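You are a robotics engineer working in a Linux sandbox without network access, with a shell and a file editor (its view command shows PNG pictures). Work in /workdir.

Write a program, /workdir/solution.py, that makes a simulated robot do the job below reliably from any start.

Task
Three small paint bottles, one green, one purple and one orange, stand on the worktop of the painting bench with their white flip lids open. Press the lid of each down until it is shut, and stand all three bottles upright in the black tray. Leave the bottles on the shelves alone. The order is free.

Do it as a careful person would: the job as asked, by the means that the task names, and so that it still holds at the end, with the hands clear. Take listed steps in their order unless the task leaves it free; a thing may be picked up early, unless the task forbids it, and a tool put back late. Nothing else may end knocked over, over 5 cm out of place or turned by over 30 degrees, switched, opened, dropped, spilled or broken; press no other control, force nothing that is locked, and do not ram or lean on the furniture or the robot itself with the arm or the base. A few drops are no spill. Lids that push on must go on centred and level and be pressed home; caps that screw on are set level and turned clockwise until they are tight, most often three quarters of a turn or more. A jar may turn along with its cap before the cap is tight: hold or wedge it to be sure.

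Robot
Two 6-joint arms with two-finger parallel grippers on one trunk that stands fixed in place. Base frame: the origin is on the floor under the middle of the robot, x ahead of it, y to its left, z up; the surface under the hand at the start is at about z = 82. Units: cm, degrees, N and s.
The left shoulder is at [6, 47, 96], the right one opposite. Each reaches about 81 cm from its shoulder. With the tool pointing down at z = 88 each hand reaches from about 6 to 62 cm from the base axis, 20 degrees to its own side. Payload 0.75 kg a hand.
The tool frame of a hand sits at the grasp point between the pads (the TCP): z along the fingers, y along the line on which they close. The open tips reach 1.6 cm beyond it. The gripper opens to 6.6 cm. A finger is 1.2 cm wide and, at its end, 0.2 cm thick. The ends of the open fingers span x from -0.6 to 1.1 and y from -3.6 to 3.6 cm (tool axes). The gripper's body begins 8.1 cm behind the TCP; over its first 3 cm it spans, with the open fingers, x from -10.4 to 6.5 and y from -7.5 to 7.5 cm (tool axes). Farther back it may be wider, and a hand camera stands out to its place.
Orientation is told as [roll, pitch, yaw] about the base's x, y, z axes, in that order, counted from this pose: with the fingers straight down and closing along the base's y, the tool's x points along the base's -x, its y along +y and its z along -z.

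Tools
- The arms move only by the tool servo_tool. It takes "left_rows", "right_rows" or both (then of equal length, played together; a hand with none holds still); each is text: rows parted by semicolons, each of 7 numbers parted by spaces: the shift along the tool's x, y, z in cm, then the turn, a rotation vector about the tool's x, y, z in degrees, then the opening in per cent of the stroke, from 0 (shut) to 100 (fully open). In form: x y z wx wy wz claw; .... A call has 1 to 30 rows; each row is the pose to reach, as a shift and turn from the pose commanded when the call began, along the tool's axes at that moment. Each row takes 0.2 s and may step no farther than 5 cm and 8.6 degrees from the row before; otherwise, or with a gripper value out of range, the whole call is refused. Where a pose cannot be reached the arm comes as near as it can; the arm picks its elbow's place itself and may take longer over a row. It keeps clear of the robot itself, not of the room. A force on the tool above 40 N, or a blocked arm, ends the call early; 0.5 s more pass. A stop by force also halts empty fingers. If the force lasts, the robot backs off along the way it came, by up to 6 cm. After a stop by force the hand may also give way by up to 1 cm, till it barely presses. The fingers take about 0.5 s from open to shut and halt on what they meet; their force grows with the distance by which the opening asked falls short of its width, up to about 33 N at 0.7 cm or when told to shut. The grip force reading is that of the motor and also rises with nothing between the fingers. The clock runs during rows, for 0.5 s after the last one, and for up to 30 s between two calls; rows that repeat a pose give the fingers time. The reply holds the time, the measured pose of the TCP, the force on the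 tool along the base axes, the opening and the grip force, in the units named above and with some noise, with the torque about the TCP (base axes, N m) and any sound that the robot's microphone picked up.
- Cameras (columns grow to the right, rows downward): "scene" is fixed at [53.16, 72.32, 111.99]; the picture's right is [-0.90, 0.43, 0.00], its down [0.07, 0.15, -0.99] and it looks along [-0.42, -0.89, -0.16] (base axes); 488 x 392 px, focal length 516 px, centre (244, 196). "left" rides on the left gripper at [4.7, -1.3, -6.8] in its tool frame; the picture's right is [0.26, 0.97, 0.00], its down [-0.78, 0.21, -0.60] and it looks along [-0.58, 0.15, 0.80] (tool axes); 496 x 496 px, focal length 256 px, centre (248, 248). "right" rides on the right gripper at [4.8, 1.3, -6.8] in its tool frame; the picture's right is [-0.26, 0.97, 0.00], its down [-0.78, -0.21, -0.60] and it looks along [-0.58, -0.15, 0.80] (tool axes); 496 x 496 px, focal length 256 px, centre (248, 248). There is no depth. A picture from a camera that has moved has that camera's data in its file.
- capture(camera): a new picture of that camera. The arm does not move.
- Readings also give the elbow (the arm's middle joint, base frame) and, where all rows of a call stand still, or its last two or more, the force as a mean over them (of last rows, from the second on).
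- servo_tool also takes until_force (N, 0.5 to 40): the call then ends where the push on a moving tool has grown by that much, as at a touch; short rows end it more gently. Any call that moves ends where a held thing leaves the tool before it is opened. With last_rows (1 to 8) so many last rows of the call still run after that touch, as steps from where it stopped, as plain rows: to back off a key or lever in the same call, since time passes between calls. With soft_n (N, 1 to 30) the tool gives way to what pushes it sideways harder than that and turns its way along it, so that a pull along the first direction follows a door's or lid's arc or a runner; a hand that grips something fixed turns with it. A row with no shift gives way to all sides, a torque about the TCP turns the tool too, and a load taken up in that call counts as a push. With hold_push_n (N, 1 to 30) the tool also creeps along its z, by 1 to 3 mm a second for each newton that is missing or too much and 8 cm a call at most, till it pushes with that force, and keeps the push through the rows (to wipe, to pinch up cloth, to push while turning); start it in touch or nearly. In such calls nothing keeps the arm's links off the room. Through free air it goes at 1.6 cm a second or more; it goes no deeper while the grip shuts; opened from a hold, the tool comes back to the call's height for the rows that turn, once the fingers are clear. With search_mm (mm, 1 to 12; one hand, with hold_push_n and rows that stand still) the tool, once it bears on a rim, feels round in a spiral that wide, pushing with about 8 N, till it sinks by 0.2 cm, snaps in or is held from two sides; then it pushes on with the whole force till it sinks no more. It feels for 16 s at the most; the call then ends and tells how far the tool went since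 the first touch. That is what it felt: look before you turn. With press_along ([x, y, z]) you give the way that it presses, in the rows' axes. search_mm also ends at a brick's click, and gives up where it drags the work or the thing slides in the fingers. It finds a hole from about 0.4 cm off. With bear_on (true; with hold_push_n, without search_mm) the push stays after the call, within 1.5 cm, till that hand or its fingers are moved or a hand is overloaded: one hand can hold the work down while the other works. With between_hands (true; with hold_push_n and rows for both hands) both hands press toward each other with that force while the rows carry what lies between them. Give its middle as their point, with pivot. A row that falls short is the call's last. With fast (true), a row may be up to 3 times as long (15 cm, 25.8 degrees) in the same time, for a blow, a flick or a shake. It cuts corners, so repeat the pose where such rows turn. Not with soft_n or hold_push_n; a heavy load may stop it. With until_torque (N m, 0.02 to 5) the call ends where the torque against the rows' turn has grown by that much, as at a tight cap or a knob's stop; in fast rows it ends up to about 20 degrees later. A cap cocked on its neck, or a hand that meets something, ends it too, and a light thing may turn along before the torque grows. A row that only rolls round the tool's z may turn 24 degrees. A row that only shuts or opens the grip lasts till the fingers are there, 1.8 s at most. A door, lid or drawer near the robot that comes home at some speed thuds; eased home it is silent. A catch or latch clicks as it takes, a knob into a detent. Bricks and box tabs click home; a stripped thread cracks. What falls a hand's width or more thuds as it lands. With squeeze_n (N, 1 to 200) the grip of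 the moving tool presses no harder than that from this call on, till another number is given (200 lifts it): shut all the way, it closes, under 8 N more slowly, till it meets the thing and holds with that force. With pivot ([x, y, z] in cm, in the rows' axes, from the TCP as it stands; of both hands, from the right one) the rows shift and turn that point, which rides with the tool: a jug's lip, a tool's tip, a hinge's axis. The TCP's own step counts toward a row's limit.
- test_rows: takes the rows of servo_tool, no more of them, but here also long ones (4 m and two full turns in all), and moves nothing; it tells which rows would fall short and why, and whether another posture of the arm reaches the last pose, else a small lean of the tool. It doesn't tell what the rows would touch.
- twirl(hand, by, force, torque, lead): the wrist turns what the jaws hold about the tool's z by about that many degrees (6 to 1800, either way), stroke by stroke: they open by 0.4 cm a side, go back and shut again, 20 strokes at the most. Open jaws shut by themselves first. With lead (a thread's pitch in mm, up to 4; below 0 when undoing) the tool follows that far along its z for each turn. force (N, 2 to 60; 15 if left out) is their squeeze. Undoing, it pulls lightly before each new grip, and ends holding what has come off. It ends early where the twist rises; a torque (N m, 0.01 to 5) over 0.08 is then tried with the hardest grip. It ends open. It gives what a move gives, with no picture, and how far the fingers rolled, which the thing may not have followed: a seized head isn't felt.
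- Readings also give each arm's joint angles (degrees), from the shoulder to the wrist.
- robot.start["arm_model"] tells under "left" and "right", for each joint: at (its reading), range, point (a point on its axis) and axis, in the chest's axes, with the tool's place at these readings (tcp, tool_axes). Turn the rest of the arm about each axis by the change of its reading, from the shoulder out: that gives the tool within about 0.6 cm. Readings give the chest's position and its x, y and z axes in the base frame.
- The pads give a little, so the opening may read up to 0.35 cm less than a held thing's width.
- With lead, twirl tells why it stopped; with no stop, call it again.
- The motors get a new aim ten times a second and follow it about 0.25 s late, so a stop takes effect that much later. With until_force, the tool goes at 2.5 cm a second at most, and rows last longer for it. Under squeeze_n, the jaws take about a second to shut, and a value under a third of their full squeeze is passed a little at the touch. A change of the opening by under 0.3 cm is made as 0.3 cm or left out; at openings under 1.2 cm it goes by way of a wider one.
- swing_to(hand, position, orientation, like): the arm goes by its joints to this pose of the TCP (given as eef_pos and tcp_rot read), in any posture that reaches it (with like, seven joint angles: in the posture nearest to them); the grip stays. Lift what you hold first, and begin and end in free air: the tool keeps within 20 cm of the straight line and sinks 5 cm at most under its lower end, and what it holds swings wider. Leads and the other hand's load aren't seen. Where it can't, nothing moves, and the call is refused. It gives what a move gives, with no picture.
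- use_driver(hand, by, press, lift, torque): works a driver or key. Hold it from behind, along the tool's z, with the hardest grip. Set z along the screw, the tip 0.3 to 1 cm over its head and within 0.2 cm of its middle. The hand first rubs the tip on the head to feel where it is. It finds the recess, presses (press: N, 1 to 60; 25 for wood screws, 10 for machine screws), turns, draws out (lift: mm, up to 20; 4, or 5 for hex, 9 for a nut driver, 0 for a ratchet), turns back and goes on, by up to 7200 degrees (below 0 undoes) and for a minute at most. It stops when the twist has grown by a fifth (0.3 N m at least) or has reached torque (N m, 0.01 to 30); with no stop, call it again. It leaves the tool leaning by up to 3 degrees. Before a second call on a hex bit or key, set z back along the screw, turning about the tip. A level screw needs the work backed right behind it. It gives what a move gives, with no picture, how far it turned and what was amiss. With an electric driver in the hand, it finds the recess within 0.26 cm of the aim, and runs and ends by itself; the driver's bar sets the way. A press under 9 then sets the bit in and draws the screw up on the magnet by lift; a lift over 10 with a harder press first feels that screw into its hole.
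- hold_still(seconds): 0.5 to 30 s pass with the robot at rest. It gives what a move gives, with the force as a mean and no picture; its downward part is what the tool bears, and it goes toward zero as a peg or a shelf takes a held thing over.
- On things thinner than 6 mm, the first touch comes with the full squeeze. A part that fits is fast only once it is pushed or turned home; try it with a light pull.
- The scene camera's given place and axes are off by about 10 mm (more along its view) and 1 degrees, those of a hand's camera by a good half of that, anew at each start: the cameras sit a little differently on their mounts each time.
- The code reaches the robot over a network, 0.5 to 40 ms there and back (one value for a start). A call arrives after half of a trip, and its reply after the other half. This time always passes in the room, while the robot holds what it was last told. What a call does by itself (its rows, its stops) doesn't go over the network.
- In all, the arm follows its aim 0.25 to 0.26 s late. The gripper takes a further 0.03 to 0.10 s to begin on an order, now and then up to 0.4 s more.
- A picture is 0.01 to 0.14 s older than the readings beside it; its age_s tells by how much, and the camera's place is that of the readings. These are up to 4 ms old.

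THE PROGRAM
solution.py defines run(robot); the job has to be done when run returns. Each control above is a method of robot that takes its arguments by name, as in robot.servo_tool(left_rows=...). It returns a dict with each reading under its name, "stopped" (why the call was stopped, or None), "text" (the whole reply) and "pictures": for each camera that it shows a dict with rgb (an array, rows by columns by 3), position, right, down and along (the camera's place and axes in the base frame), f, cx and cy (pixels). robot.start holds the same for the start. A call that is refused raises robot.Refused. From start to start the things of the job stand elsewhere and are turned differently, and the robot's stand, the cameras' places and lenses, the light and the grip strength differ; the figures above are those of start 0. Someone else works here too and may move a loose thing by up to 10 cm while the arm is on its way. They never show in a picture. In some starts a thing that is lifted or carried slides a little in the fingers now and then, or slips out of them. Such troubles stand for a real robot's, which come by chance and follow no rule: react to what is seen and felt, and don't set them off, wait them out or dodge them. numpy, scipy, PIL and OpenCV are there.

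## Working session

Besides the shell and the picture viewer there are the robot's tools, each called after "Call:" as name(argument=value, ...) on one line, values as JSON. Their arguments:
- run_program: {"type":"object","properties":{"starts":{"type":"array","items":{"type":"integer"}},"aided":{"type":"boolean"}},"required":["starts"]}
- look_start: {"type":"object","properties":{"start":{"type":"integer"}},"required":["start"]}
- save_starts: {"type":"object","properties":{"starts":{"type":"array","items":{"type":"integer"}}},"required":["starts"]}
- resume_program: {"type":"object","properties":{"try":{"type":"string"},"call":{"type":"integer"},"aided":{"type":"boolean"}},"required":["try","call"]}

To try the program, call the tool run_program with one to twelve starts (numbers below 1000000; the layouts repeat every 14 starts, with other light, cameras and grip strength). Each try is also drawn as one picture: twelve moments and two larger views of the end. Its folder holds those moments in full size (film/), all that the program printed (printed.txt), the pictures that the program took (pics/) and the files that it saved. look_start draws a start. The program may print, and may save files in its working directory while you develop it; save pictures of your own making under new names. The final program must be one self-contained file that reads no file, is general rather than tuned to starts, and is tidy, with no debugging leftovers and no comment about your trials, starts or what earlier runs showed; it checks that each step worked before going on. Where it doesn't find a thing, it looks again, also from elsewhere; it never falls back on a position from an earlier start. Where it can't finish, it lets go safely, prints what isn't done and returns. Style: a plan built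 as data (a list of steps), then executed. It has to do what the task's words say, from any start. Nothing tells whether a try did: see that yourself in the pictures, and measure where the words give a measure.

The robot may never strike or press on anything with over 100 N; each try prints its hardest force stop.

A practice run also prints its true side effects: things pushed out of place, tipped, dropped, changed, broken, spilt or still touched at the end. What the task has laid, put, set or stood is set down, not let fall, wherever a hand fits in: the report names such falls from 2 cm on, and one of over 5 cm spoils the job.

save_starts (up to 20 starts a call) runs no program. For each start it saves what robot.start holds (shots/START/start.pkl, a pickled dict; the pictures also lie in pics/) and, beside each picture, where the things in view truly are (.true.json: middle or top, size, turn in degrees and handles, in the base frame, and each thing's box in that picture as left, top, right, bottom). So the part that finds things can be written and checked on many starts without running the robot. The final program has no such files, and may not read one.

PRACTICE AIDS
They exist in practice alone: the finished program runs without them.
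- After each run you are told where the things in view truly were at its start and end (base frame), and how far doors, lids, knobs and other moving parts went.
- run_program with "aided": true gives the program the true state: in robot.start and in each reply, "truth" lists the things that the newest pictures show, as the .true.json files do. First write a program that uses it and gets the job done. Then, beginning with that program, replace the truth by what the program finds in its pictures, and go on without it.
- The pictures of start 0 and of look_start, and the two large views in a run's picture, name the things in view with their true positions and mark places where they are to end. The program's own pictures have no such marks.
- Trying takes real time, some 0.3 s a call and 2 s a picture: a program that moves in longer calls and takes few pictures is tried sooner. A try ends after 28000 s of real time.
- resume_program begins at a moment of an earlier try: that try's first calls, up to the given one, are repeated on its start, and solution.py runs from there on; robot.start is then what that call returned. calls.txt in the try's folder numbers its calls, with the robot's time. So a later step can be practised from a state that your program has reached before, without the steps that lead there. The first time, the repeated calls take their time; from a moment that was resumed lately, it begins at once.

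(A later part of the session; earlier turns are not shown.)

```bash
cd /workdir/dev; ls -la; wc -l core.py vision.py models.py task.py dbg.py; cat mk.sh; cat core.py
```

```text
total 296
drwxr-xr-x 3 agent agent  4096 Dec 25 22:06 .
drwxr-xr-x 8 agent agent  4096 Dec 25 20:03 ..
-rw-r--r-- 1 agent agent  9883 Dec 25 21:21 core.py
-rw-r--r-- 1 agent agent  1292 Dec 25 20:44 data.py
-rw-r--r-- 1 agent agent  3993 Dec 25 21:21 dbg.py
-rw-r--r-- 1 agent agent  1071 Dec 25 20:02 e1.py
-rw-r--r-- 1 agent agent   919 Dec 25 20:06 e2.py
-rw-r--r-- 1 agent agent   851 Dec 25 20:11 e3.py
-rw-r--r-- 1 agent agent  2171 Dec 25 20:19 e4.py
-rw-r--r-- 1 agent agent  2603 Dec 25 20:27 e5.py
-rw-r--r-- 1 agent agent   111 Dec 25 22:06 ed.py
-rw-r--r-- 1 agent agent  2279 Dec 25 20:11 explib.py
-rw-r--r-- 1 agent agent   677 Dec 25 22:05 folds.py
-rw-r--r-- 1 agent agent  1124 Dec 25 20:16 kin.py
-rw-r--r-- 1 agent agent 18691 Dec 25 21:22 layouts.pkl
-rw-r--r-- 1 agent agent 70802 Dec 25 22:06 lib.py
-rwxr-xr-x 1 agent agent   260 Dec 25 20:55 mk.sh
-rw-r--r-- 1 agent agent 14599 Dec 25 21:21 models.py
-rw-r--r-- 1 agent agent   980 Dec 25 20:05 mosaic.py
drwxr-xr-x 2 agent agent  4096 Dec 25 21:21 old
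-rw-r--r-- 1 agent agent  1024 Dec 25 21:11 show.py
-rw-r--r-- 1 agent agent   339 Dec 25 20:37 t1.py
-rw-r--r-- 1 agent agent  1019 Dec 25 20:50 t10.py
-rw-r--r-- 1 agent agent  1428 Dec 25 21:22 t11.py
-rw-r--r-- 1 agent agent   557 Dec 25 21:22 t12.py
-rw-r--r-- 1 agent agent  1043 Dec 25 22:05 t13.py
-rw-r--r-- 1 agent agent   641 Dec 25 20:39 t2.py
-rw-r--r-- 1 agent agent   592 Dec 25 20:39 t3.py
-rw-r--r-- 1 agent agent  1582 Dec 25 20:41 t4.py
-rw-r--r-- 1 agent agent  1636 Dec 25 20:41 t5.py
-rw-r--r-- 1 agent agent  1271 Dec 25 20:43 t6.py
-rw-r--r-- 1 agent agent  1322 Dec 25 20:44 t7.py
-rw-r--r-- 1 agent agent  1190 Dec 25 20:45 t8.py
-rw-r--r-- 1 agent agent  1541 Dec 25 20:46 t9.py
-rw-r--r-- 1 agent agent 37296 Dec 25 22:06 task.py
-rw-r--r-- 1 agent agent  9024 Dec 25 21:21 vision.py
-rw-r--r-- 1 agent agent   343 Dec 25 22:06 x1.py
  230 core.py
  162 vision.py
  273 models.py
  736 task.py
   69 dbg.py
 1470 total
#!/bin/bash
# lib.py for offline work; solution.py with (default) or without (arg: final) logging
cd /workdir/dev; cat core.py vision.py models.py task.py > lib.py
if [ "$1" = final ]; then cp lib.py ../solution.py; else cat lib.py dbg.py > ../solution.py; fi
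import copy
import itertools
import math

import cv2
import numpy as np
from scipy.spatial.transform import Rotation

UP = np.array([0.0, 0.0, 1.0])
TOOL_DOWN = np.diag([-1.0, 1.0, -1.0])
FULL_OPENING = 6.6
TIP = 1.6                       # the fingertips lie this far beyond the TCP


class Trouble(Exception):
    """A step could not be carried out."""


def unit(v):
    return v / np.linalg.norm(v)


def turn(vector):
    """Matrix of a rotation vector given in degrees."""
    return cv2.Rodrigues(np.radians(np.asarray(vector, float)))[0]


def turn_of(matrix):
    return Rotation.from_matrix(matrix).as_rotvec(degrees=True)


def heading(angle):
    return np.array([math.cos(math.radians(angle)), math.sin(math.radians(angle)), 0.0])


def angle_of(v):
    return math.degrees(math.atan2(v[1], v[0]))


def wrap(angle):
    return (angle + 180.0) % 360.0 - 180.0


def tool_axes(yaw, pitch=0.0, roll=0.0):
    return turn([0, 0, yaw]) @ turn([0, pitch, 0]) @ turn([roll, 0, 0]) @ TOOL_DOWN


def righting(axis, wanted):
    """The shortest turn (a rotation vector) that takes one direction to another."""
    normal = np.cross(axis, wanted)
    return normal / (np.linalg.norm(normal) + 1e-9) * math.degrees(math.atan2(np.linalg.norm(normal), axis @ wanted))


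def angle_about(axis, a, b):
    """The angle about an axis that takes a to b."""
    return math.degrees(math.atan2(np.linalg.det([axis, a, b]), a @ b - (a @ axis) * (b @ axis)))


# ---------------------------------------------------------------- the arms

class Kinematics:
    """Forward and closed-form inverse kinematics from the robot's own arm model."""

    JOINTS = [0, 1, 3, 4, 5, 6]

    def __init__(self, model, chest):
        self.home = np.array(model["at"])[self.JOINTS]
        self.limits = np.array(model["range"])[self.JOINTS]
        self.points = np.array(model["point"])[self.JOINTS] + chest
        self.axes = np.array([unit(np.array(model["axis"][j])) for j in self.JOINTS])
        self.tcp = np.array(model["tcp"]) + chest
        self.tool = Rotation.from_matrix(np.array(model["tool_axes"]).T).as_matrix()
        self.shoulder, elbow, wrist = self.points[[1, 2, 4]]
        self.upper, self.fore = np.linalg.norm(elbow - self.shoulder), np.linalg.norm(wrist - elbow)
        self.hand = self.tool.T @ (self.tcp - wrist)
        self.home_triangle = self.triangle(wrist)

    def triangle(self, wrist):
        """Bearing, elevation of the upper arm and angle at the elbow that put the wrist there."""
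        v = wrist - self.shoulder
        a, b, d = self.upper, self.fore, np.linalg.norm(v)
        if not abs(a - b) + 1 < d < a + b:
            return None
        rise = math.asin(v[2] / d) + math.acos((a * a + d * d - b * b) / (2 * a * d))
        return np.degrees([math.atan2(v[1], v[0]), rise, math.acos((a * a + b * b - d * d) / (2 * a * b))])

    def chain(self, q):
        rot, shift, axes, points = np.eye(3), np.zeros(3), [], []
        for axis, point, angle in zip(self.axes, self.points, q - self.home):
            axes.append(rot @ axis)
            points.append(rot @ point + shift)
            step = turn(axis * angle)
            shift = shift + rot @ (point - step @ point)
            rot = rot @ step
        return rot @ self.tcp + shift, rot @ self.tool, np.array(axes), np.array(points)

    def pose(self, q):
        return self.chain(q)[:2]

    def jacobian(self, q):
        p, _, axes, points = self.chain(q)
        return np.vstack([np.cross(axes, p - points).T, axes.T])

    def solve(self, p, rot, near=None):
        """Joint angles (elbow up) for a pose, or None; the last joint keeps to the turn of 'near'."""
        triangle = self.triangle(p - rot @ self.hand)
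        if triangle is None:
            return None
        axes, change = self.axes, np.zeros(6)
        change[:3] = wrap(triangle - self.home_triangle) * [axes[0][2], -1, -1]
        rest = (turn(axes[0] * change[0]) @ turn(axes[1] * (change[1] + change[2]))).T @ rot @ self.tool.T
        last = rest @ axes[5]
        bend = math.degrees(math.acos(np.clip(axes[3] @ last, -1, 1)) - math.acos(axes[3] @ axes[5]))
        change[4] = bend * np.sign(angle_about(axes[4], axes[3], axes[5]))
        bent = turn(axes[4] * change[4])
        change[3] = angle_about(axes[3], bent @ axes[5], last)
        change[5] = angle_about(axes[5], axes[4], (turn(axes[3] * change[3]) @ bent).T @ rest @ axes[4])
        q = self.home + change
        middle = 0.0 if near is None else near[5]
        q[5] = middle + wrap(q[5] - middle)
        return q

    def margin(self, q):
        """Degrees left to the nearest joint limit or singular posture."""
        if q is None:
            return -1.0
        return min((q - self.limits[:, 0]).min(), (self.limits[:, 1] - q).min(), q[4] - 8.0, q[2] - 14.0)


class Arm:
    """One arm. Each joint trails its command by a friction lag, which is led in every row."""

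    def __init__(self, robot, side):
        self.robot, self.side, self.clicks = robot, side, 0
        self.kin = Kinematics(robot.start["arm_model"][side], np.array(robot.start["chest position"]))
        self.read(robot.start)
        self.opening = FULL_OPENING
        self.forget_command()

    def read(self, reply):
        self.reply = reply
        self.clicks += "click" in reply.get("text", "")
        self.p = np.array(reply[self.side + "_eef_pos"])
        roll, pitch, yaw = reply[self.side + "_tcp_rot"]
        self.rot = tool_axes(yaw, pitch, roll)
        self.width = reply[self.side + "_gripper_width"]
        angles = np.array(reply[self.side + "_joint angles"])[Kinematics.JOINTS]
        exact = self.kin.solve(self.p, self.rot, angles)
        self.q = angles if exact is None else exact

    def lag_range(self, q):
        """Each joint's lag (reading minus command) when it turns forwards and when it turns back."""
        lever = -self.kin.jacobian(q)[2, 1]
        return (np.array([-0.2, -1.55 + 0.031 * lever, -0.68, -0.15, 0.3, -0.2]),
                np.array([0.2, max(-1.15 + 0.075 * lever, 0.4), 0.15, 0.15, 0.87, 0.2]))

    def forget_command(self):
        self.command = self.q - np.mean(self.lag_range(self.q), axis=0)

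    def follow(self, poses, opening=None, rest=1, free=True, extra=None, **options):
        """Play a list of poses, then rest for some rows. Returns why it stopped early, or None."""
        if opening is not None:
            self.opening = opening
        q, lag, commands = self.q, self.q - self.command, []
        sure = np.zeros(6)
        for k, (p, rot) in enumerate(poses):
            new = self.kin.solve(p, rot, q)
            if self.kin.margin(new) < 0:
                raise Trouble("a pose is out of the %s arm's reach" % self.side)
            low, high = self.lag_range(new)
            step = new - q
            lag = np.clip(lag - 10 * step, np.minimum(low, np.where(step > 0, low, lag)),
                          np.maximum(high, np.where(step < 0, high, lag)))
            sure = np.where(sure * step >= 0, sure + step, step)
            q = new
            commands.append(q - lag + (0 if extra is None else extra[k]))
        stopped = self.send(commands + [commands[-1]] * rest, **options)
        if free and not stopped:
            self.command = self.command + 0.7 * (np.abs(sure) > 0.4) * (self.q - q)
        return stopped

    def send(self, commands, **options):
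        rows, last = [], self.command
        for command in commands:
            (a, a_rot), (b, b_rot) = self.kin.pose(last), self.kin.pose(command)
            parts = max(1, math.ceil(max(np.linalg.norm(b - a) / 4.5, np.linalg.norm(turn_of(a_rot.T @ b_rot)) / 8.0)))
            rows += [last + (command - last) * (k + 1) / parts for k in range(parts)]
            last = command
        claw = 100 * self.opening / FULL_OPENING
        for first in range(0, len(rows), 22):
            p0, rot0 = self.kin.pose(self.command)
            text = []
            for row in rows[first:first + 22]:
                p, rot = self.kin.pose(row)
                text.append(" ".join("%.3f" % v for v in [*rot0.T @ (p - p0), *turn_of(rot0.T @ rot), claw]))
            self.read(self.robot.servo_tool(**{self.side + "_rows": "; ".join(text)}, **options))
            self.command = row
            if self.reply["stopped"]:
                self.forget_command()
                return self.reply["stopped"]
        return None

    def line(self, p, rot, step=2.5):
        """Poses along a straight line; the orientation goes the way that the joints allow."""
        end = self.kin.solve(p, rot)
        if self.kin.margin(end) < 0:
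            raise Trouble("a pose is out of the %s arm's reach" % self.side)
        swing = np.linalg.norm(turn_of(self.rot.T @ rot))
        wide = swing > 60 or abs(end[5] - self.q[5]) > 120
        count = max(1, math.ceil(max(np.linalg.norm(p - self.p) / step, swing / 7.0, wide * abs(end[5] - self.q[5]) / 7.0)))
        poses = []
        for share in np.arange(1, count + 1) / count:
            between = (self.kin.pose(self.q + share * (end - self.q))[1] if wide
                       else self.rot @ turn(share * turn_of(self.rot.T @ rot)))
            poses.append((self.p + share * (p - self.p), between))
        return poses

    def move(self, p, rot=None, step=2.5, within=None, **options):
        """Go straight to a pose; with 'within' (cm), correct until the readings are that near."""
        rot = self.rot if rot is None else rot
        stopped = self.follow(self.line(p, rot, step), **options)
        for _ in range(3):
            if stopped or within is None or np.linalg.norm(self.p - p) < within:
                break
            stopped = self.follow([(p, rot)], **options)
        return stopped

    def grip(self, opening, rest=4, **options):
        self.opening = opening
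        self.send([self.command] * rest, **options)
```

```bash
cd /workdir/dev; cat vision.py; cat models.py
```

```text
# ---------------------------------------------------------------- pictures

TABLE = 82.0
WOOD = np.array([170.0, 128.0, 88.0])               # pictures are balanced so that the worktop reads this
COLOURS = ("green", "orange", "purple")


def ramp(value, zero, one):
    return np.clip((value - zero) / (one - zero), 0.0, 1.0)


def grid(*ranges):
    """All combinations of the given values, one to a row."""
    return np.stack(np.meshgrid(*ranges, indexing="ij"), axis=-1).reshape(-1, len(ranges))


def sample(image, pixels):
    """The image's values at a table (rows by columns by 2) of pixels; zero outside it."""
    table = np.ascontiguousarray(np.clip(pixels, -10, 10000), np.float32)
    return np.concatenate([cv2.remap(image, table[k:k + 30000], None, cv2.INTER_LINEAR)
                           for k in range(0, len(table), 30000)])


class Hull:
    """The outline of a convex thing in a picture."""

    def __init__(self, pixels):
        self.first = cv2.convexHull(np.float32(pixels), returnPoints=False)[:, 0]
        self.second = np.roll(self.first, -1)
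        along = pixels[self.second] - pixels[self.first]
        self.lengths = np.maximum(np.linalg.norm(along, axis=1), 1e-6)
        self.normals = along[:, ::-1] * [1, -1] / self.lengths[:, None]
        self.offsets = (self.normals * pixels[self.first]).sum(axis=1)

    def distance(self, pixels):
        """Pixels to the outline, below zero inside it."""
        return (pixels @ self.normals.T - self.offsets).max(axis=-1)

    def spread(self, spacing):
        """Points along the outline: the corners they lie between, their share of the way, their normals."""
        ends = np.cumsum(self.lengths)
        way = np.arange(0.0, ends[-1], max(spacing, ends[-1] / 300))
        side = np.searchsorted(ends, way, side="right")
        return self.first[side], self.second[side], 1 - (ends[side] - way) / self.lengths[side], self.normals[side]


class Picture:
    """A camera picture, with a map for each kind of surface that matters here."""

    def __init__(self, shot, correction=np.zeros(6)):
        axes = Rotation.from_matrix(np.array([shot["right"], shot["down"], shot["along"]])).as_matrix()
        self.position = np.array(shot["position"]) + correction[:3] @ axes
        self.axes = turn(correction[3:]) @ axes
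        self.focal, self.centre = shot["f"], np.array([shot["cx"], shot["cy"]]) - 0.5
        self.rgb = cv2.GaussianBlur(np.asarray(shot["rgb"], np.float32), (0, 0), 0.7)
        self.clear = np.ones(self.rgb.shape[:2], np.float32)
        balanced = self.rgb * np.float32(WOOD / self.worktop_colour())
        self.tone = np.log(balanced + 25)
        red, green, blue = np.log(balanced + 6).transpose(2, 0, 1)
        light, warm, yellow = balanced[:, :, 1] / np.float32(WOOD[1]), red - green, green - blue
        neutral = ramp(np.abs(warm - 0.01), 0.2, 0.12) * ramp(yellow, -0.3, -0.18) * ramp(light, 0.65, 0.95)
        clipped = ramp(self.rgb.min(axis=2), 225, 245)
        self.white = np.maximum(neutral * ramp(yellow, 0.22, 0.12), clipped)
        self.dark = ramp(light, 1.05, 0.85) * ramp(np.abs(warm + 0.02), 0.22, 0.14) * ramp(np.abs(yellow + 0.03), 0.28, 0.2)
        self.wood = ramp(np.abs(warm - 0.29), 0.17, 0.11) * ramp(np.abs(yellow - 0.37), 0.22, 0.14) * ramp(light, 0.3, 0.45)
        self.paint = {"green": ramp(warm, 0.12, 0.02) * ramp(yellow, 0.25, 0.42) * ramp(light, 1.3, 1.05),
                      "orange": ramp(warm, 0.42, 0.6) * ramp(yellow, 0.42, 0.65),
                      "purple": ramp(warm, -0.1, 0.05) * ramp(yellow, -0.25, -0.6)}
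        self.pale = np.maximum(neutral * ramp(yellow, 0.45, 0.35), clipped)
        self.evidences = {}

    def worktop_colour(self):
        bench = grid(np.arange(24.0, 56.0, 0.5), np.arange(-70.0, 70.0, 0.5), [TABLE])
        seen = sample(self.rgb, self.project(bench)[None])[0]
        for colours in (seen, self.rgb[::4, ::4].reshape(-1, 3)):
            red, green, blue = np.log(colours + 6).T
            brown = (np.abs(red - green - 0.28) < 0.18) & (np.abs(green - blue - 0.4) < 0.24) & (colours[:, 0] > 60)
            if brown.sum() > 200:
                return np.median(colours[brown], axis=0)
        return WOOD

    def project(self, points):
        v = (points - self.position) @ self.axes.T
        return v[..., :2] / np.maximum(v[..., 2:], 0.5) * self.focal + self.centre

    def at_height(self, pixel, height):
        ray = np.append((pixel - self.centre) / self.focal, 1.0) @ self.axes
        return self.position + ray * (height - self.position[2]) / min(ray[2], -0.05)

    def evidence(self, colour):
        """How much each pixel speaks for a bottle's white head, for its body and for its surroundings."""
        if colour not in self.evidences:
            paint = self.paint[colour]
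            self.evidences[colour] = self.clear[:, :, None] * np.dstack(
                [1.4 * self.white + 0.6 * self.pale - 1, np.maximum(1.4 * paint, 0.8 * self.pale) - 0.5,
                 -0.4 * np.maximum(self.pale, paint)])
        return self.evidences[colour]

    def without(self, parts, border=3):
        """This picture, less what some convex parts cover."""
        rest = copy.copy(self)
        rest.clear, rest.evidences = self.clear.copy(), {}
        for part in parts:
            if ((part - self.position) @ self.axes[2]).min() > 0.5:
                corners = np.int32(cv2.convexHull(np.float32(self.project(part))))
                cv2.fillConvexPoly(rest.clear, corners, 0.0)
                cv2.polylines(rest.clear, [corners], True, 0.0, 2 * border + 1)
        return rest


def fit_outline(picture, shape, sigma, inside, reaches, start=None, outside=None):
    """Fit the numbers of a shape (a list of convex parts) to the edges in a picture.

    'inside' has a map for each part. Returns the numbers and, for each part, how many points
    of its outline were in view and how many of them lay on an edge.
    """
    x = np.zeros(len(sigma)) if start is None else np.array(start, float)
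    for reach in reaches:
        parts = shape(x)
        hulls = [Hull(picture.project(part)) for part in parts]
        depths = [np.linalg.norm(part.mean(axis=0) - picture.position) for part in parts]
        bases = np.cumsum([0] + [len(part) for part in parts])
        corners = picture.project(np.vstack(parts))
        steps = np.arange(-reach - 2, reach + 2.1, 0.5)
        found = []
        for k, hull in enumerate(hulls):
            first, second, share, normals = hull.spread(2.5)
            first, second = first + bases[k], second + bases[k]
            points = corners[first] + share[:, None] * (corners[second] - corners[first])
            lines = points[:, None] + steps[:, None] * normals[:, None]
            clear = sample(picture.clear, lines)
            seen, inner = clear[:, len(steps) // 2] > 0.99, np.zeros(len(points), bool)
            for j, other in enumerate(hulls):
                if j != k:
                    covered = other.distance(points) < 0.5
                    seen &= ~(covered & (depths[j] < depths[k]))
                    inner |= covered
            tone, own = sample(picture.tone, lines), sample(inside[k], lines)
            beyond = 1 - 0.6 * own if outside is None else sample(outside, lines)
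            contrast = np.linalg.norm(tone[:, 6:-2] - tone[:, 2:-6], axis=2)
            strength = contrast / (contrast + 0.25) * own[:, :-8] * beyond[:, 8:] * clear[:, 8:] * clear[:, :-8]
            best = (strength * np.exp(-0.5 * (steps[4:-4] / reach) ** 2)).argmax(axis=1)
            near = np.clip(best[:, None] + np.arange(-3, 4), 0, len(steps) - 9)
            peak = np.take_along_axis(contrast, near, axis=1) ** 4 + 1e-12
            shift = (peak * steps[4:-4][near]).sum(axis=1) / peak.sum(axis=1)
            weight = ramp(strength[np.arange(len(best)), best], 0.05, 0.3) * np.where(inner, 0.4, 1.0)
            found.append([v[seen] for v in (first, second, share, normals, shift, weight, ~inner, np.full(len(best), k))])
        first, second, share, normals, shift, weight, outer, owner = map(np.concatenate, zip(*found))
        slopes = []
        for nudge in np.eye(len(x)) * 0.01:
            moved = (picture.project(np.vstack(shape(x + nudge))) - corners) / 0.01
            slopes.append(((moved[first] + share[:, None] * (moved[second] - moved[first])) * normals).sum(axis=1))
        slopes, change = np.array(slopes).T, np.zeros(len(x))
        for scale in np.geomspace(reach, max(0.8, reach / 4), 5):
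            trust = 0.3 * weight / (1 + ((shift - slopes @ change) / scale) ** 2) ** 2 / max(1.0, reach / 3) ** 2
            change = np.linalg.solve(slopes.T * trust @ slopes + np.diag(1 / np.square(sigma)),
                                     slopes.T @ (trust * shift) - x / np.square(sigma))
        x = x + change
    hits = weight * ramp(np.abs(shift - slopes @ change), 2.0, 1.0)
    return x, np.array([[(outer & (owner == k)).sum(), hits[outer & (owner == k)].sum()] for k in range(len(parts))])


# ---------------------------------------------------------------- the things in the pictures

BENCH_X, BENCH_Y = (20.0, 63.0), (-62.0, 62.0)      # where things are looked for
BOTTLE_HEIGHT, BODY_RADIUS, CAP_RADIUS = 9.1, 1.6, 1.3
CAP_TOP = TABLE + BOTTLE_HEIGHT
GRASP_DEPTH = 3.2               # a bottle is carried this far under its cap's top
LID_OPEN = 100.0
HINGE = np.array([CAP_RADIUS, 0.0, 0.0])


def rings(*radii_and_heights, count=24):
    circle = np.array([heading(360.0 * k / count) for k in range(count)])
    return np.vstack([radius * circle + height * UP for radius, height in radii_and_heights])


def finger_parts(p, rot, width, back=5.6):
    """The two fingers from their tips to some way back, as wedges."""
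    tip = np.array([[0.5, 0, TIP], [-0.5, 0, TIP], [0.5, 0.1, TIP], [-0.5, 0.1, TIP]])
    slant = np.array([[0.29, 0.0, -1], [-0.21, 0.03, -1], [0.29, 0.2, -1], [-0.21, 0.2, -1]])
    wedge = np.vstack([tip, tip + back * slant]) + [0, width / 2, 0]
    return [p + wedge * [1, side, 1] @ rot.T for side in (-1, 1)]


class Bottle:
    """A bottle's pose: the middle of its cap's top, its axes (x to the hinge, z up the bottle), its lid's angle."""

    CAP = rings((CAP_RADIUS, 0.0), (CAP_RADIUS, -1.35))
    BODY = rings((1.2, -1.4), (1.5, -1.9), (BODY_RADIUS, -2.4), (BODY_RADIUS, -BOTTLE_HEIGHT))
    LID = rings((CAP_RADIUS, 0.0), (CAP_RADIUS, 0.8))

    def __init__(self, colour, top, axes, lid):
        self.colour, self.top, self.axes, self.lid = colour, np.array(top, float), axes, lid

    def point(self, local):
        return self.top + np.asarray(local) @ self.axes.T

    def on_lid(self, local, lid=None):
        """Where a point of the lid, given as it lies when shut, is at an angle."""
        return self.point(HINGE + (np.asarray(local) - HINGE) @ turn([0, self.lid if lid is None else lid, 0]).T)

    def parts(self):
        return [self.point(self.CAP), self.point(self.BODY), self.on_lid(self.LID)]

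    def spheres(self):
        """Middles of spheres as wide as the bottle that fill it and its lid."""
        return np.vstack([self.point(grid([0], [0], np.arange(-8.0, -0.4, 1.5))), self.on_lid([0, 0, 0.4])])

    def stands(self):
        return self.axes[2, 2] > 0.93

    def waist(self):
        """The point of its axis by which it is carried."""
        return self.point([0, 0, -GRASP_DEPTH])

    def lowest(self):
        return np.vstack(self.parts()[:2])[:, 2].min()

    def levelled(self):
        """A bottle at rest only seems to slant, by as much as the hand is off its reading."""
        axis = self.axes[:, 2]
        if self.stands():
            return self.moved(turn(righting(axis, UP)), self.top, self.top)
        if abs(axis[2]) < 0.15:
            return self.moved(turn(righting(axis, heading(angle_of(axis)))), self.waist(), self.waist())
        return self

    def moved(self, rot, origin, new_origin):
        """This bottle turned about a point that then goes to another place."""
        return Bottle(self.colour, new_origin + rot @ (self.top - origin), rot @ self.axes, self.lid)

    def changed(self, x):
        """This bottle shifted by x[:3], turned about its own axes by x[3:6], its lid opened by x[6]."""
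        return Bottle(self.colour, self.top + x[:3], self.axes @ turn(x[3:6]), self.lid + x[6])


def slide_bottle(picture, bottle, reach):
    """Slide the bottle's silhouette over the picture by up to 'reach' cm. Returns the best score and pose."""
    depth = (bottle.top - picture.position) @ picture.axes[2]
    zoom = 8.0 * max(depth, 4.0) / picture.focal
    cap, body, lid = [np.clip(picture.project(part), -200, 700) * zoom for part in bottle.parts()]
    corner = np.vstack([cap, body, lid]).min(axis=0) - 6
    size = np.int32(np.vstack([cap, body, lid]).max(axis=0) + 7 - corner)
    layers = np.zeros((3, size[1], size[0]), np.float32)
    for layer, pixels in zip((0, 1, 0), (cap, body, lid)):
        cv2.fillConvexPoly(layers[layer], np.int32(16 * cv2.convexHull(np.float32(pixels - corner))), 1.0, shift=4)
    whole = layers.max(axis=0)
    layers[1], layers[2] = whole - layers[0], cv2.dilate(whole, np.ones((9, 9))) - whole
    margin = int(8 * reach)
    window = cv2.warpAffine(picture.evidence(bottle.colour), np.c_[zoom * np.eye(2), margin - corner], tuple(size + 2 * margin))
    scores = cv2.matchTemplate(window, np.dstack(layers), cv2.TM_CCORR) / 64
    row, column = np.unravel_index(scores.argmax(), scores.shape)
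    pixel = picture.project(bottle.top) + (np.array([column, row]) - margin) / zoom
    return scores.max(), Bottle(bottle.colour, picture.at_height(pixel, bottle.top[2]), bottle.axes, bottle.lid)


def fit_bottle(picture, bottle, sigma):
    """Refine a pose on the edges. The result's 'support' is the share of its head's outline that was found."""
    body = np.maximum(picture.pale, picture.paint[bottle.colour])
    x, found = fit_outline(picture, lambda x: bottle.changed(x).parts(), sigma,
                           [picture.pale, body, picture.pale], (7, 5, 4, 3, 3))
    fitted = bottle.changed(x)
    fitted.support = (found[0, 1] + found[2, 1]) / (found[0, 0] + found[2, 0] + 3)
    fitted.merit = (2 * found[:, 1] - found[:, 0]) @ [1, 0.3, 1] * np.linalg.norm(fitted.top - picture.position) / 100
    return fitted


def best_bottle(picture, guesses, reach, sigma, support=0.6):
    """The best fit from the most promising of some guessed poses, or None if it is not convincing."""
    slid = sorted((slide_bottle(picture, guess, reach) for guess in guesses), key=lambda pair: -pair[0])
    bottles = [bottle for _, bottle in slid]
    promising = set(bottles[:3]) | set({bottle.lid: bottle for bottle in reversed(bottles)}.values())
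    best = max((fit_bottle(picture, bottle, sigma) for bottle in promising), key=lambda fit: fit.merit)
    return best if best.support > support and best.merit > 2 else None


def paint_areas(picture, bottle):
    """For each colour, the square centimetres of it within a bottle's outline."""
    mask = np.zeros(picture.clear.shape, np.float32)
    cap, body, lid = bottle.parts()
    for part, value in ((body, 1.0), (cap, 0.0), (lid, 0.0)):
        cv2.fillConvexPoly(mask, np.int32(cv2.convexHull(np.float32(picture.project(part)))), value)
    pixel = np.linalg.norm(bottle.point([0, 0, -4]) - picture.position) / picture.focal
    return {colour: (mask * picture.clear * paint).sum() * pixel ** 2 for colour, paint in picture.paint.items()}


def likely_places(picture, colour, axis, height, spacing):
    """Score every place on the bench for a bottle with this axis and its cap at this height."""
    tops = grid(np.arange(*BENCH_X, spacing), np.arange(*BENCH_Y, spacing), [height])
    tops = tops[sample(picture.white * picture.clear, picture.project(tops[:, None] - 0.3 * axis))[:, 0] > 0.3]
    if not len(tops):
        return []
    side = np.cross(picture.position - tops, axis)
    side /= np.linalg.norm(side, axis=1, keepdims=True) + 1e-6
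    frames = np.stack([np.broadcast_to(-axis, side.shape), side, np.cross(axis, side)], axis=1)

    def at(image, downs, across, front):
        return sample(image, picture.project(tops[:, None] + grid(downs, across, [front]) @ frames))

    evidence, downs = picture.evidence(colour), np.arange(2.8, 8.5, 0.4)
    paint = np.sort(at(picture.paint[colour] * picture.clear, downs, [-0.9, 0, 0.9], 1.4), axis=1)[:, -5:].mean(axis=1)
    scores = (at(evidence, [0, 0.8], [-0.9, 0, 0.9], 0)[..., 0].mean(axis=1) + paint
              + at(evidence, downs[::2], [-1, 0, 1], 0)[..., 1].mean(axis=1)
              + 3 * at(evidence, [0.5, 3, 5, 7], [-2.4, 2.4], 0)[..., 2].mean(axis=1))
    return [(scores[k], tops[k], axis) for k in np.argsort(-scores)[:40] if paint[k] > 0.15]


def find_bottle(picture, colour, lids, lying=False):
    """Search the whole picture for the bottle of a colour, its lid at one of the given angles."""
    if lying:
        places = [place for angle in range(0, 360, 12)
                  for place in likely_places(picture, colour, heading(angle), TABLE + BODY_RADIUS, 0.7)]
    else:
        places = likely_places(picture, colour, UP, CAP_TOP, 0.4)
    tried = []
    for score, top, axis in sorted(places, key=lambda place: -place[0]):
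        if score < 0.6 or len(tried) == 3:
            break
        if any(np.linalg.norm(top - other) < 2.5 for other in tried):
            continue
        tried.append(top)
        axes = turn([0, 0, angle_of(axis)]) @ turn([0, 90 * lying, 0])
        guesses = [Bottle(colour, top, axes @ turn([0, 0, angle]), lid)
                   for lid in lids for angle in (range(0, 360, 15) if lid else [0])]
        bottle = best_bottle(picture, guesses, 1.2, [1, 1, 0.6, 4 + 4 * lying, 4 + 4 * lying, 15, 3])
        if bottle:
            areas = paint_areas(picture, bottle)
            if areas[colour] > 0.15 and colour == max(areas, key=areas.get):
                return bottle
    return None


class Load:
    """A bottle in a hand. Its label and paint, as first seen there, show how it has slid since."""

    def __init__(self, hand, bottle, picture):
        waist = hand.rot.T @ (bottle.waist() - hand.p) * [1, 0, 1]
        self.first = self.pose = bottle.moved(hand.rot.T, bottle.waist(), waist)
        self.hand, self.origin, self.match = hand, bottle.waist(), 1.0
        front = angle_of(self.pose.axes.T @ (hand.camera - waist))
        angles, heights = grid(np.arange(-45, 46, 7.5), np.arange(-8.8, 0.7, 0.2)).T
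        radii = np.interp(heights, [-2.4, -1.9, -1.4, -1.35], [BODY_RADIUS, 1.5, 1.2, CAP_RADIUS])
        skin = self.pose.point(np.array([heading(front + angle) for angle in angles]) * radii[:, None] + heights[:, None] * UP)
        self.skin = skin[sample(picture.clear, picture.project(hand.p + skin[None] @ hand.rot.T))[0] > 0.99]
        self.looks = self.tones(picture, np.zeros((1, 3)))[0]

    def slipped(self, along, across, tilt):
        """The turn and the waist's new place after a slip between the pads."""
        axis = self.first.axes[:, 2]
        rot = turn([0, tilt, 0])
        return rot, self.first.waist() + rot @ (along * axis + across * np.cross([0, 1, 0], axis))

    def tones(self, picture, slips):
        poses = [self.slipped(*slip) for slip in slips]
        skins = np.array([waist + (self.skin - self.first.waist()) @ rot.T for rot, waist in poses])
        tones = sample(cv2.GaussianBlur(picture.tone, (0, 0), 2.0), picture.project(self.hand.p + skins @ self.hand.rot.T))
        tones = (tones - tones.mean(axis=1, keepdims=True)).reshape(len(slips), -1)
        return tones / (np.linalg.norm(tones, axis=1, keepdims=True) + 1e-6)

    def follow(self, picture):
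        slips = grid(np.arange(-3.6, 1.1, 0.2), np.arange(-0.8, 0.9, 0.4), np.arange(-48.0, 49.0, 4.0))
        for size in (1.0, 0.5, 0.25, 0.25):
            matches = self.tones(picture, slips) @ self.looks
            best = slips[(matches - np.abs(slips) @ [0.004, 0.02, 0.0005]).argmax()]
            slips = best + size * grid(*[np.linspace(-1, 1, 5)] * 3) * [0.3, 0.4, 5.0]
        rot, waist = self.slipped(*best)
        self.pose, self.match, self.slip = self.first.moved(rot, self.first.waist(), waist), matches.max(), best

    def bottle(self, p=None, rot=None):
        """The bottle in the base frame, with the hand where it is or at another pose."""
        return self.pose.moved(self.hand.rot if rot is None else rot, np.zeros(3), self.hand.p if p is None else p)

    def hand_pose(self, spot, rot):
        """The hand's pose that has the bottle's waist over a spot and its lowest point at the spot's height."""
        bottle = self.bottle(np.zeros(3), rot)
        return spot - [*bottle.waist()[:2], bottle.lowest()], rot


class Tray:
    """The tray's pose: the middle of its underside and its axes (x along it)."""

    LENGTH, WIDTH, HEIGHT, FLOOR = 22.0, 14.0, 2.5, 0.4

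    def __init__(self, middle, axes):
        self.middle, self.axes = np.array(middle, float), axes

    def point(self, local):
        return self.middle + np.asarray(local) @ self.axes.T

    def parts(self):
        corner = rings((1.0, 0.0), count=16) @ turn([0, 0, 11.25])
        rim = corner + np.sign(corner) * [self.LENGTH / 2 - 1, self.WIDTH / 2 - 1, 0]
        return [self.point(np.vstack([rim + self.HEIGHT * UP, rim - 0.2 * np.sign(corner)]))]

    def holds(self, points, margin=0.0):
        local = np.abs((points - self.middle) @ self.axes)
        return (local[..., 0] < self.LENGTH / 2 + margin) & (local[..., 1] < self.WIDTH / 2 + margin)

    def levelled(self):
        return Tray([*self.middle[:2], TABLE], turn([0, 0, angle_of(self.axes[:, 0])]))

    def changed(self, x):
        return Tray(self.middle + x[:3], self.axes @ turn(x[3:]))


def fit_tray(picture, tray, needed):
    """Refine a pose on the rim's edges; None if they are not found or less than 'needed' of the rim is in view."""
    x, found = fit_outline(picture, lambda x: tray.changed(x).parts(), [2, 2, 0.7, 3, 3, 6], [picture.dark],
                           (24, 16, 10, 6, 4, 3), outside=1 - picture.dark)
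    fitted = tray.changed(x)
    fitted.support = found[0, 1] / (found[0, 0] + 10)
    corners = fitted.parts()[0][1:16:4]
    in_view = sample(picture.clear, picture.project(np.linspace(corners, np.roll(corners, 1, axis=0), 12))).mean()
    return fitted if fitted.support > 0.6 and in_view >= needed else None


def find_tray(picture):
    """Search the picture for a dark rectangle with worktop around it."""
    xs, ys = np.arange(BENCH_X[0] - 15, BENCH_X[1] + 15, 0.5), np.arange(BENCH_Y[0] - 15, BENCH_Y[1] + 15, 0.5)
    plane = grid(xs, ys, [TABLE + 2]).reshape(len(xs), len(ys), 3)
    maps = np.dstack([picture.dark - picture.wood, picture.wood - 0.7 * picture.dark]) * picture.clear[:, :, None]
    flat = sample(maps, picture.project(plane))
    steps, guesses = np.arange(-15, 15.1, 0.5), []
    for angle in range(0, 180, 6):
        local = np.abs(grid(steps, steps, [0]) @ turn([0, 0, angle])).reshape(len(steps), len(steps), 3)
        out = np.maximum(local[..., 0] - Tray.LENGTH / 2, local[..., 1] - Tray.WIDTH / 2)
        template = np.float32(np.dstack([(out < 0) * np.where(out > -2, 1, 0.4), (out > 0) * (out < 2)]))
        scores = cv2.matchTemplate(flat, template / template.sum(), cv2.TM_CCORR)
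        row, column = np.unravel_index(scores.argmax(), scores.shape)
        guesses.append((scores.max(), Tray([xs[row] + 15, ys[column] + 15, TABLE], turn([0, 0, angle]))))
    score, tray = max(guesses, key=lambda pair: pair[0])
    return fit_tray(picture, tray, 0.7) if score > 0.35 else None
```

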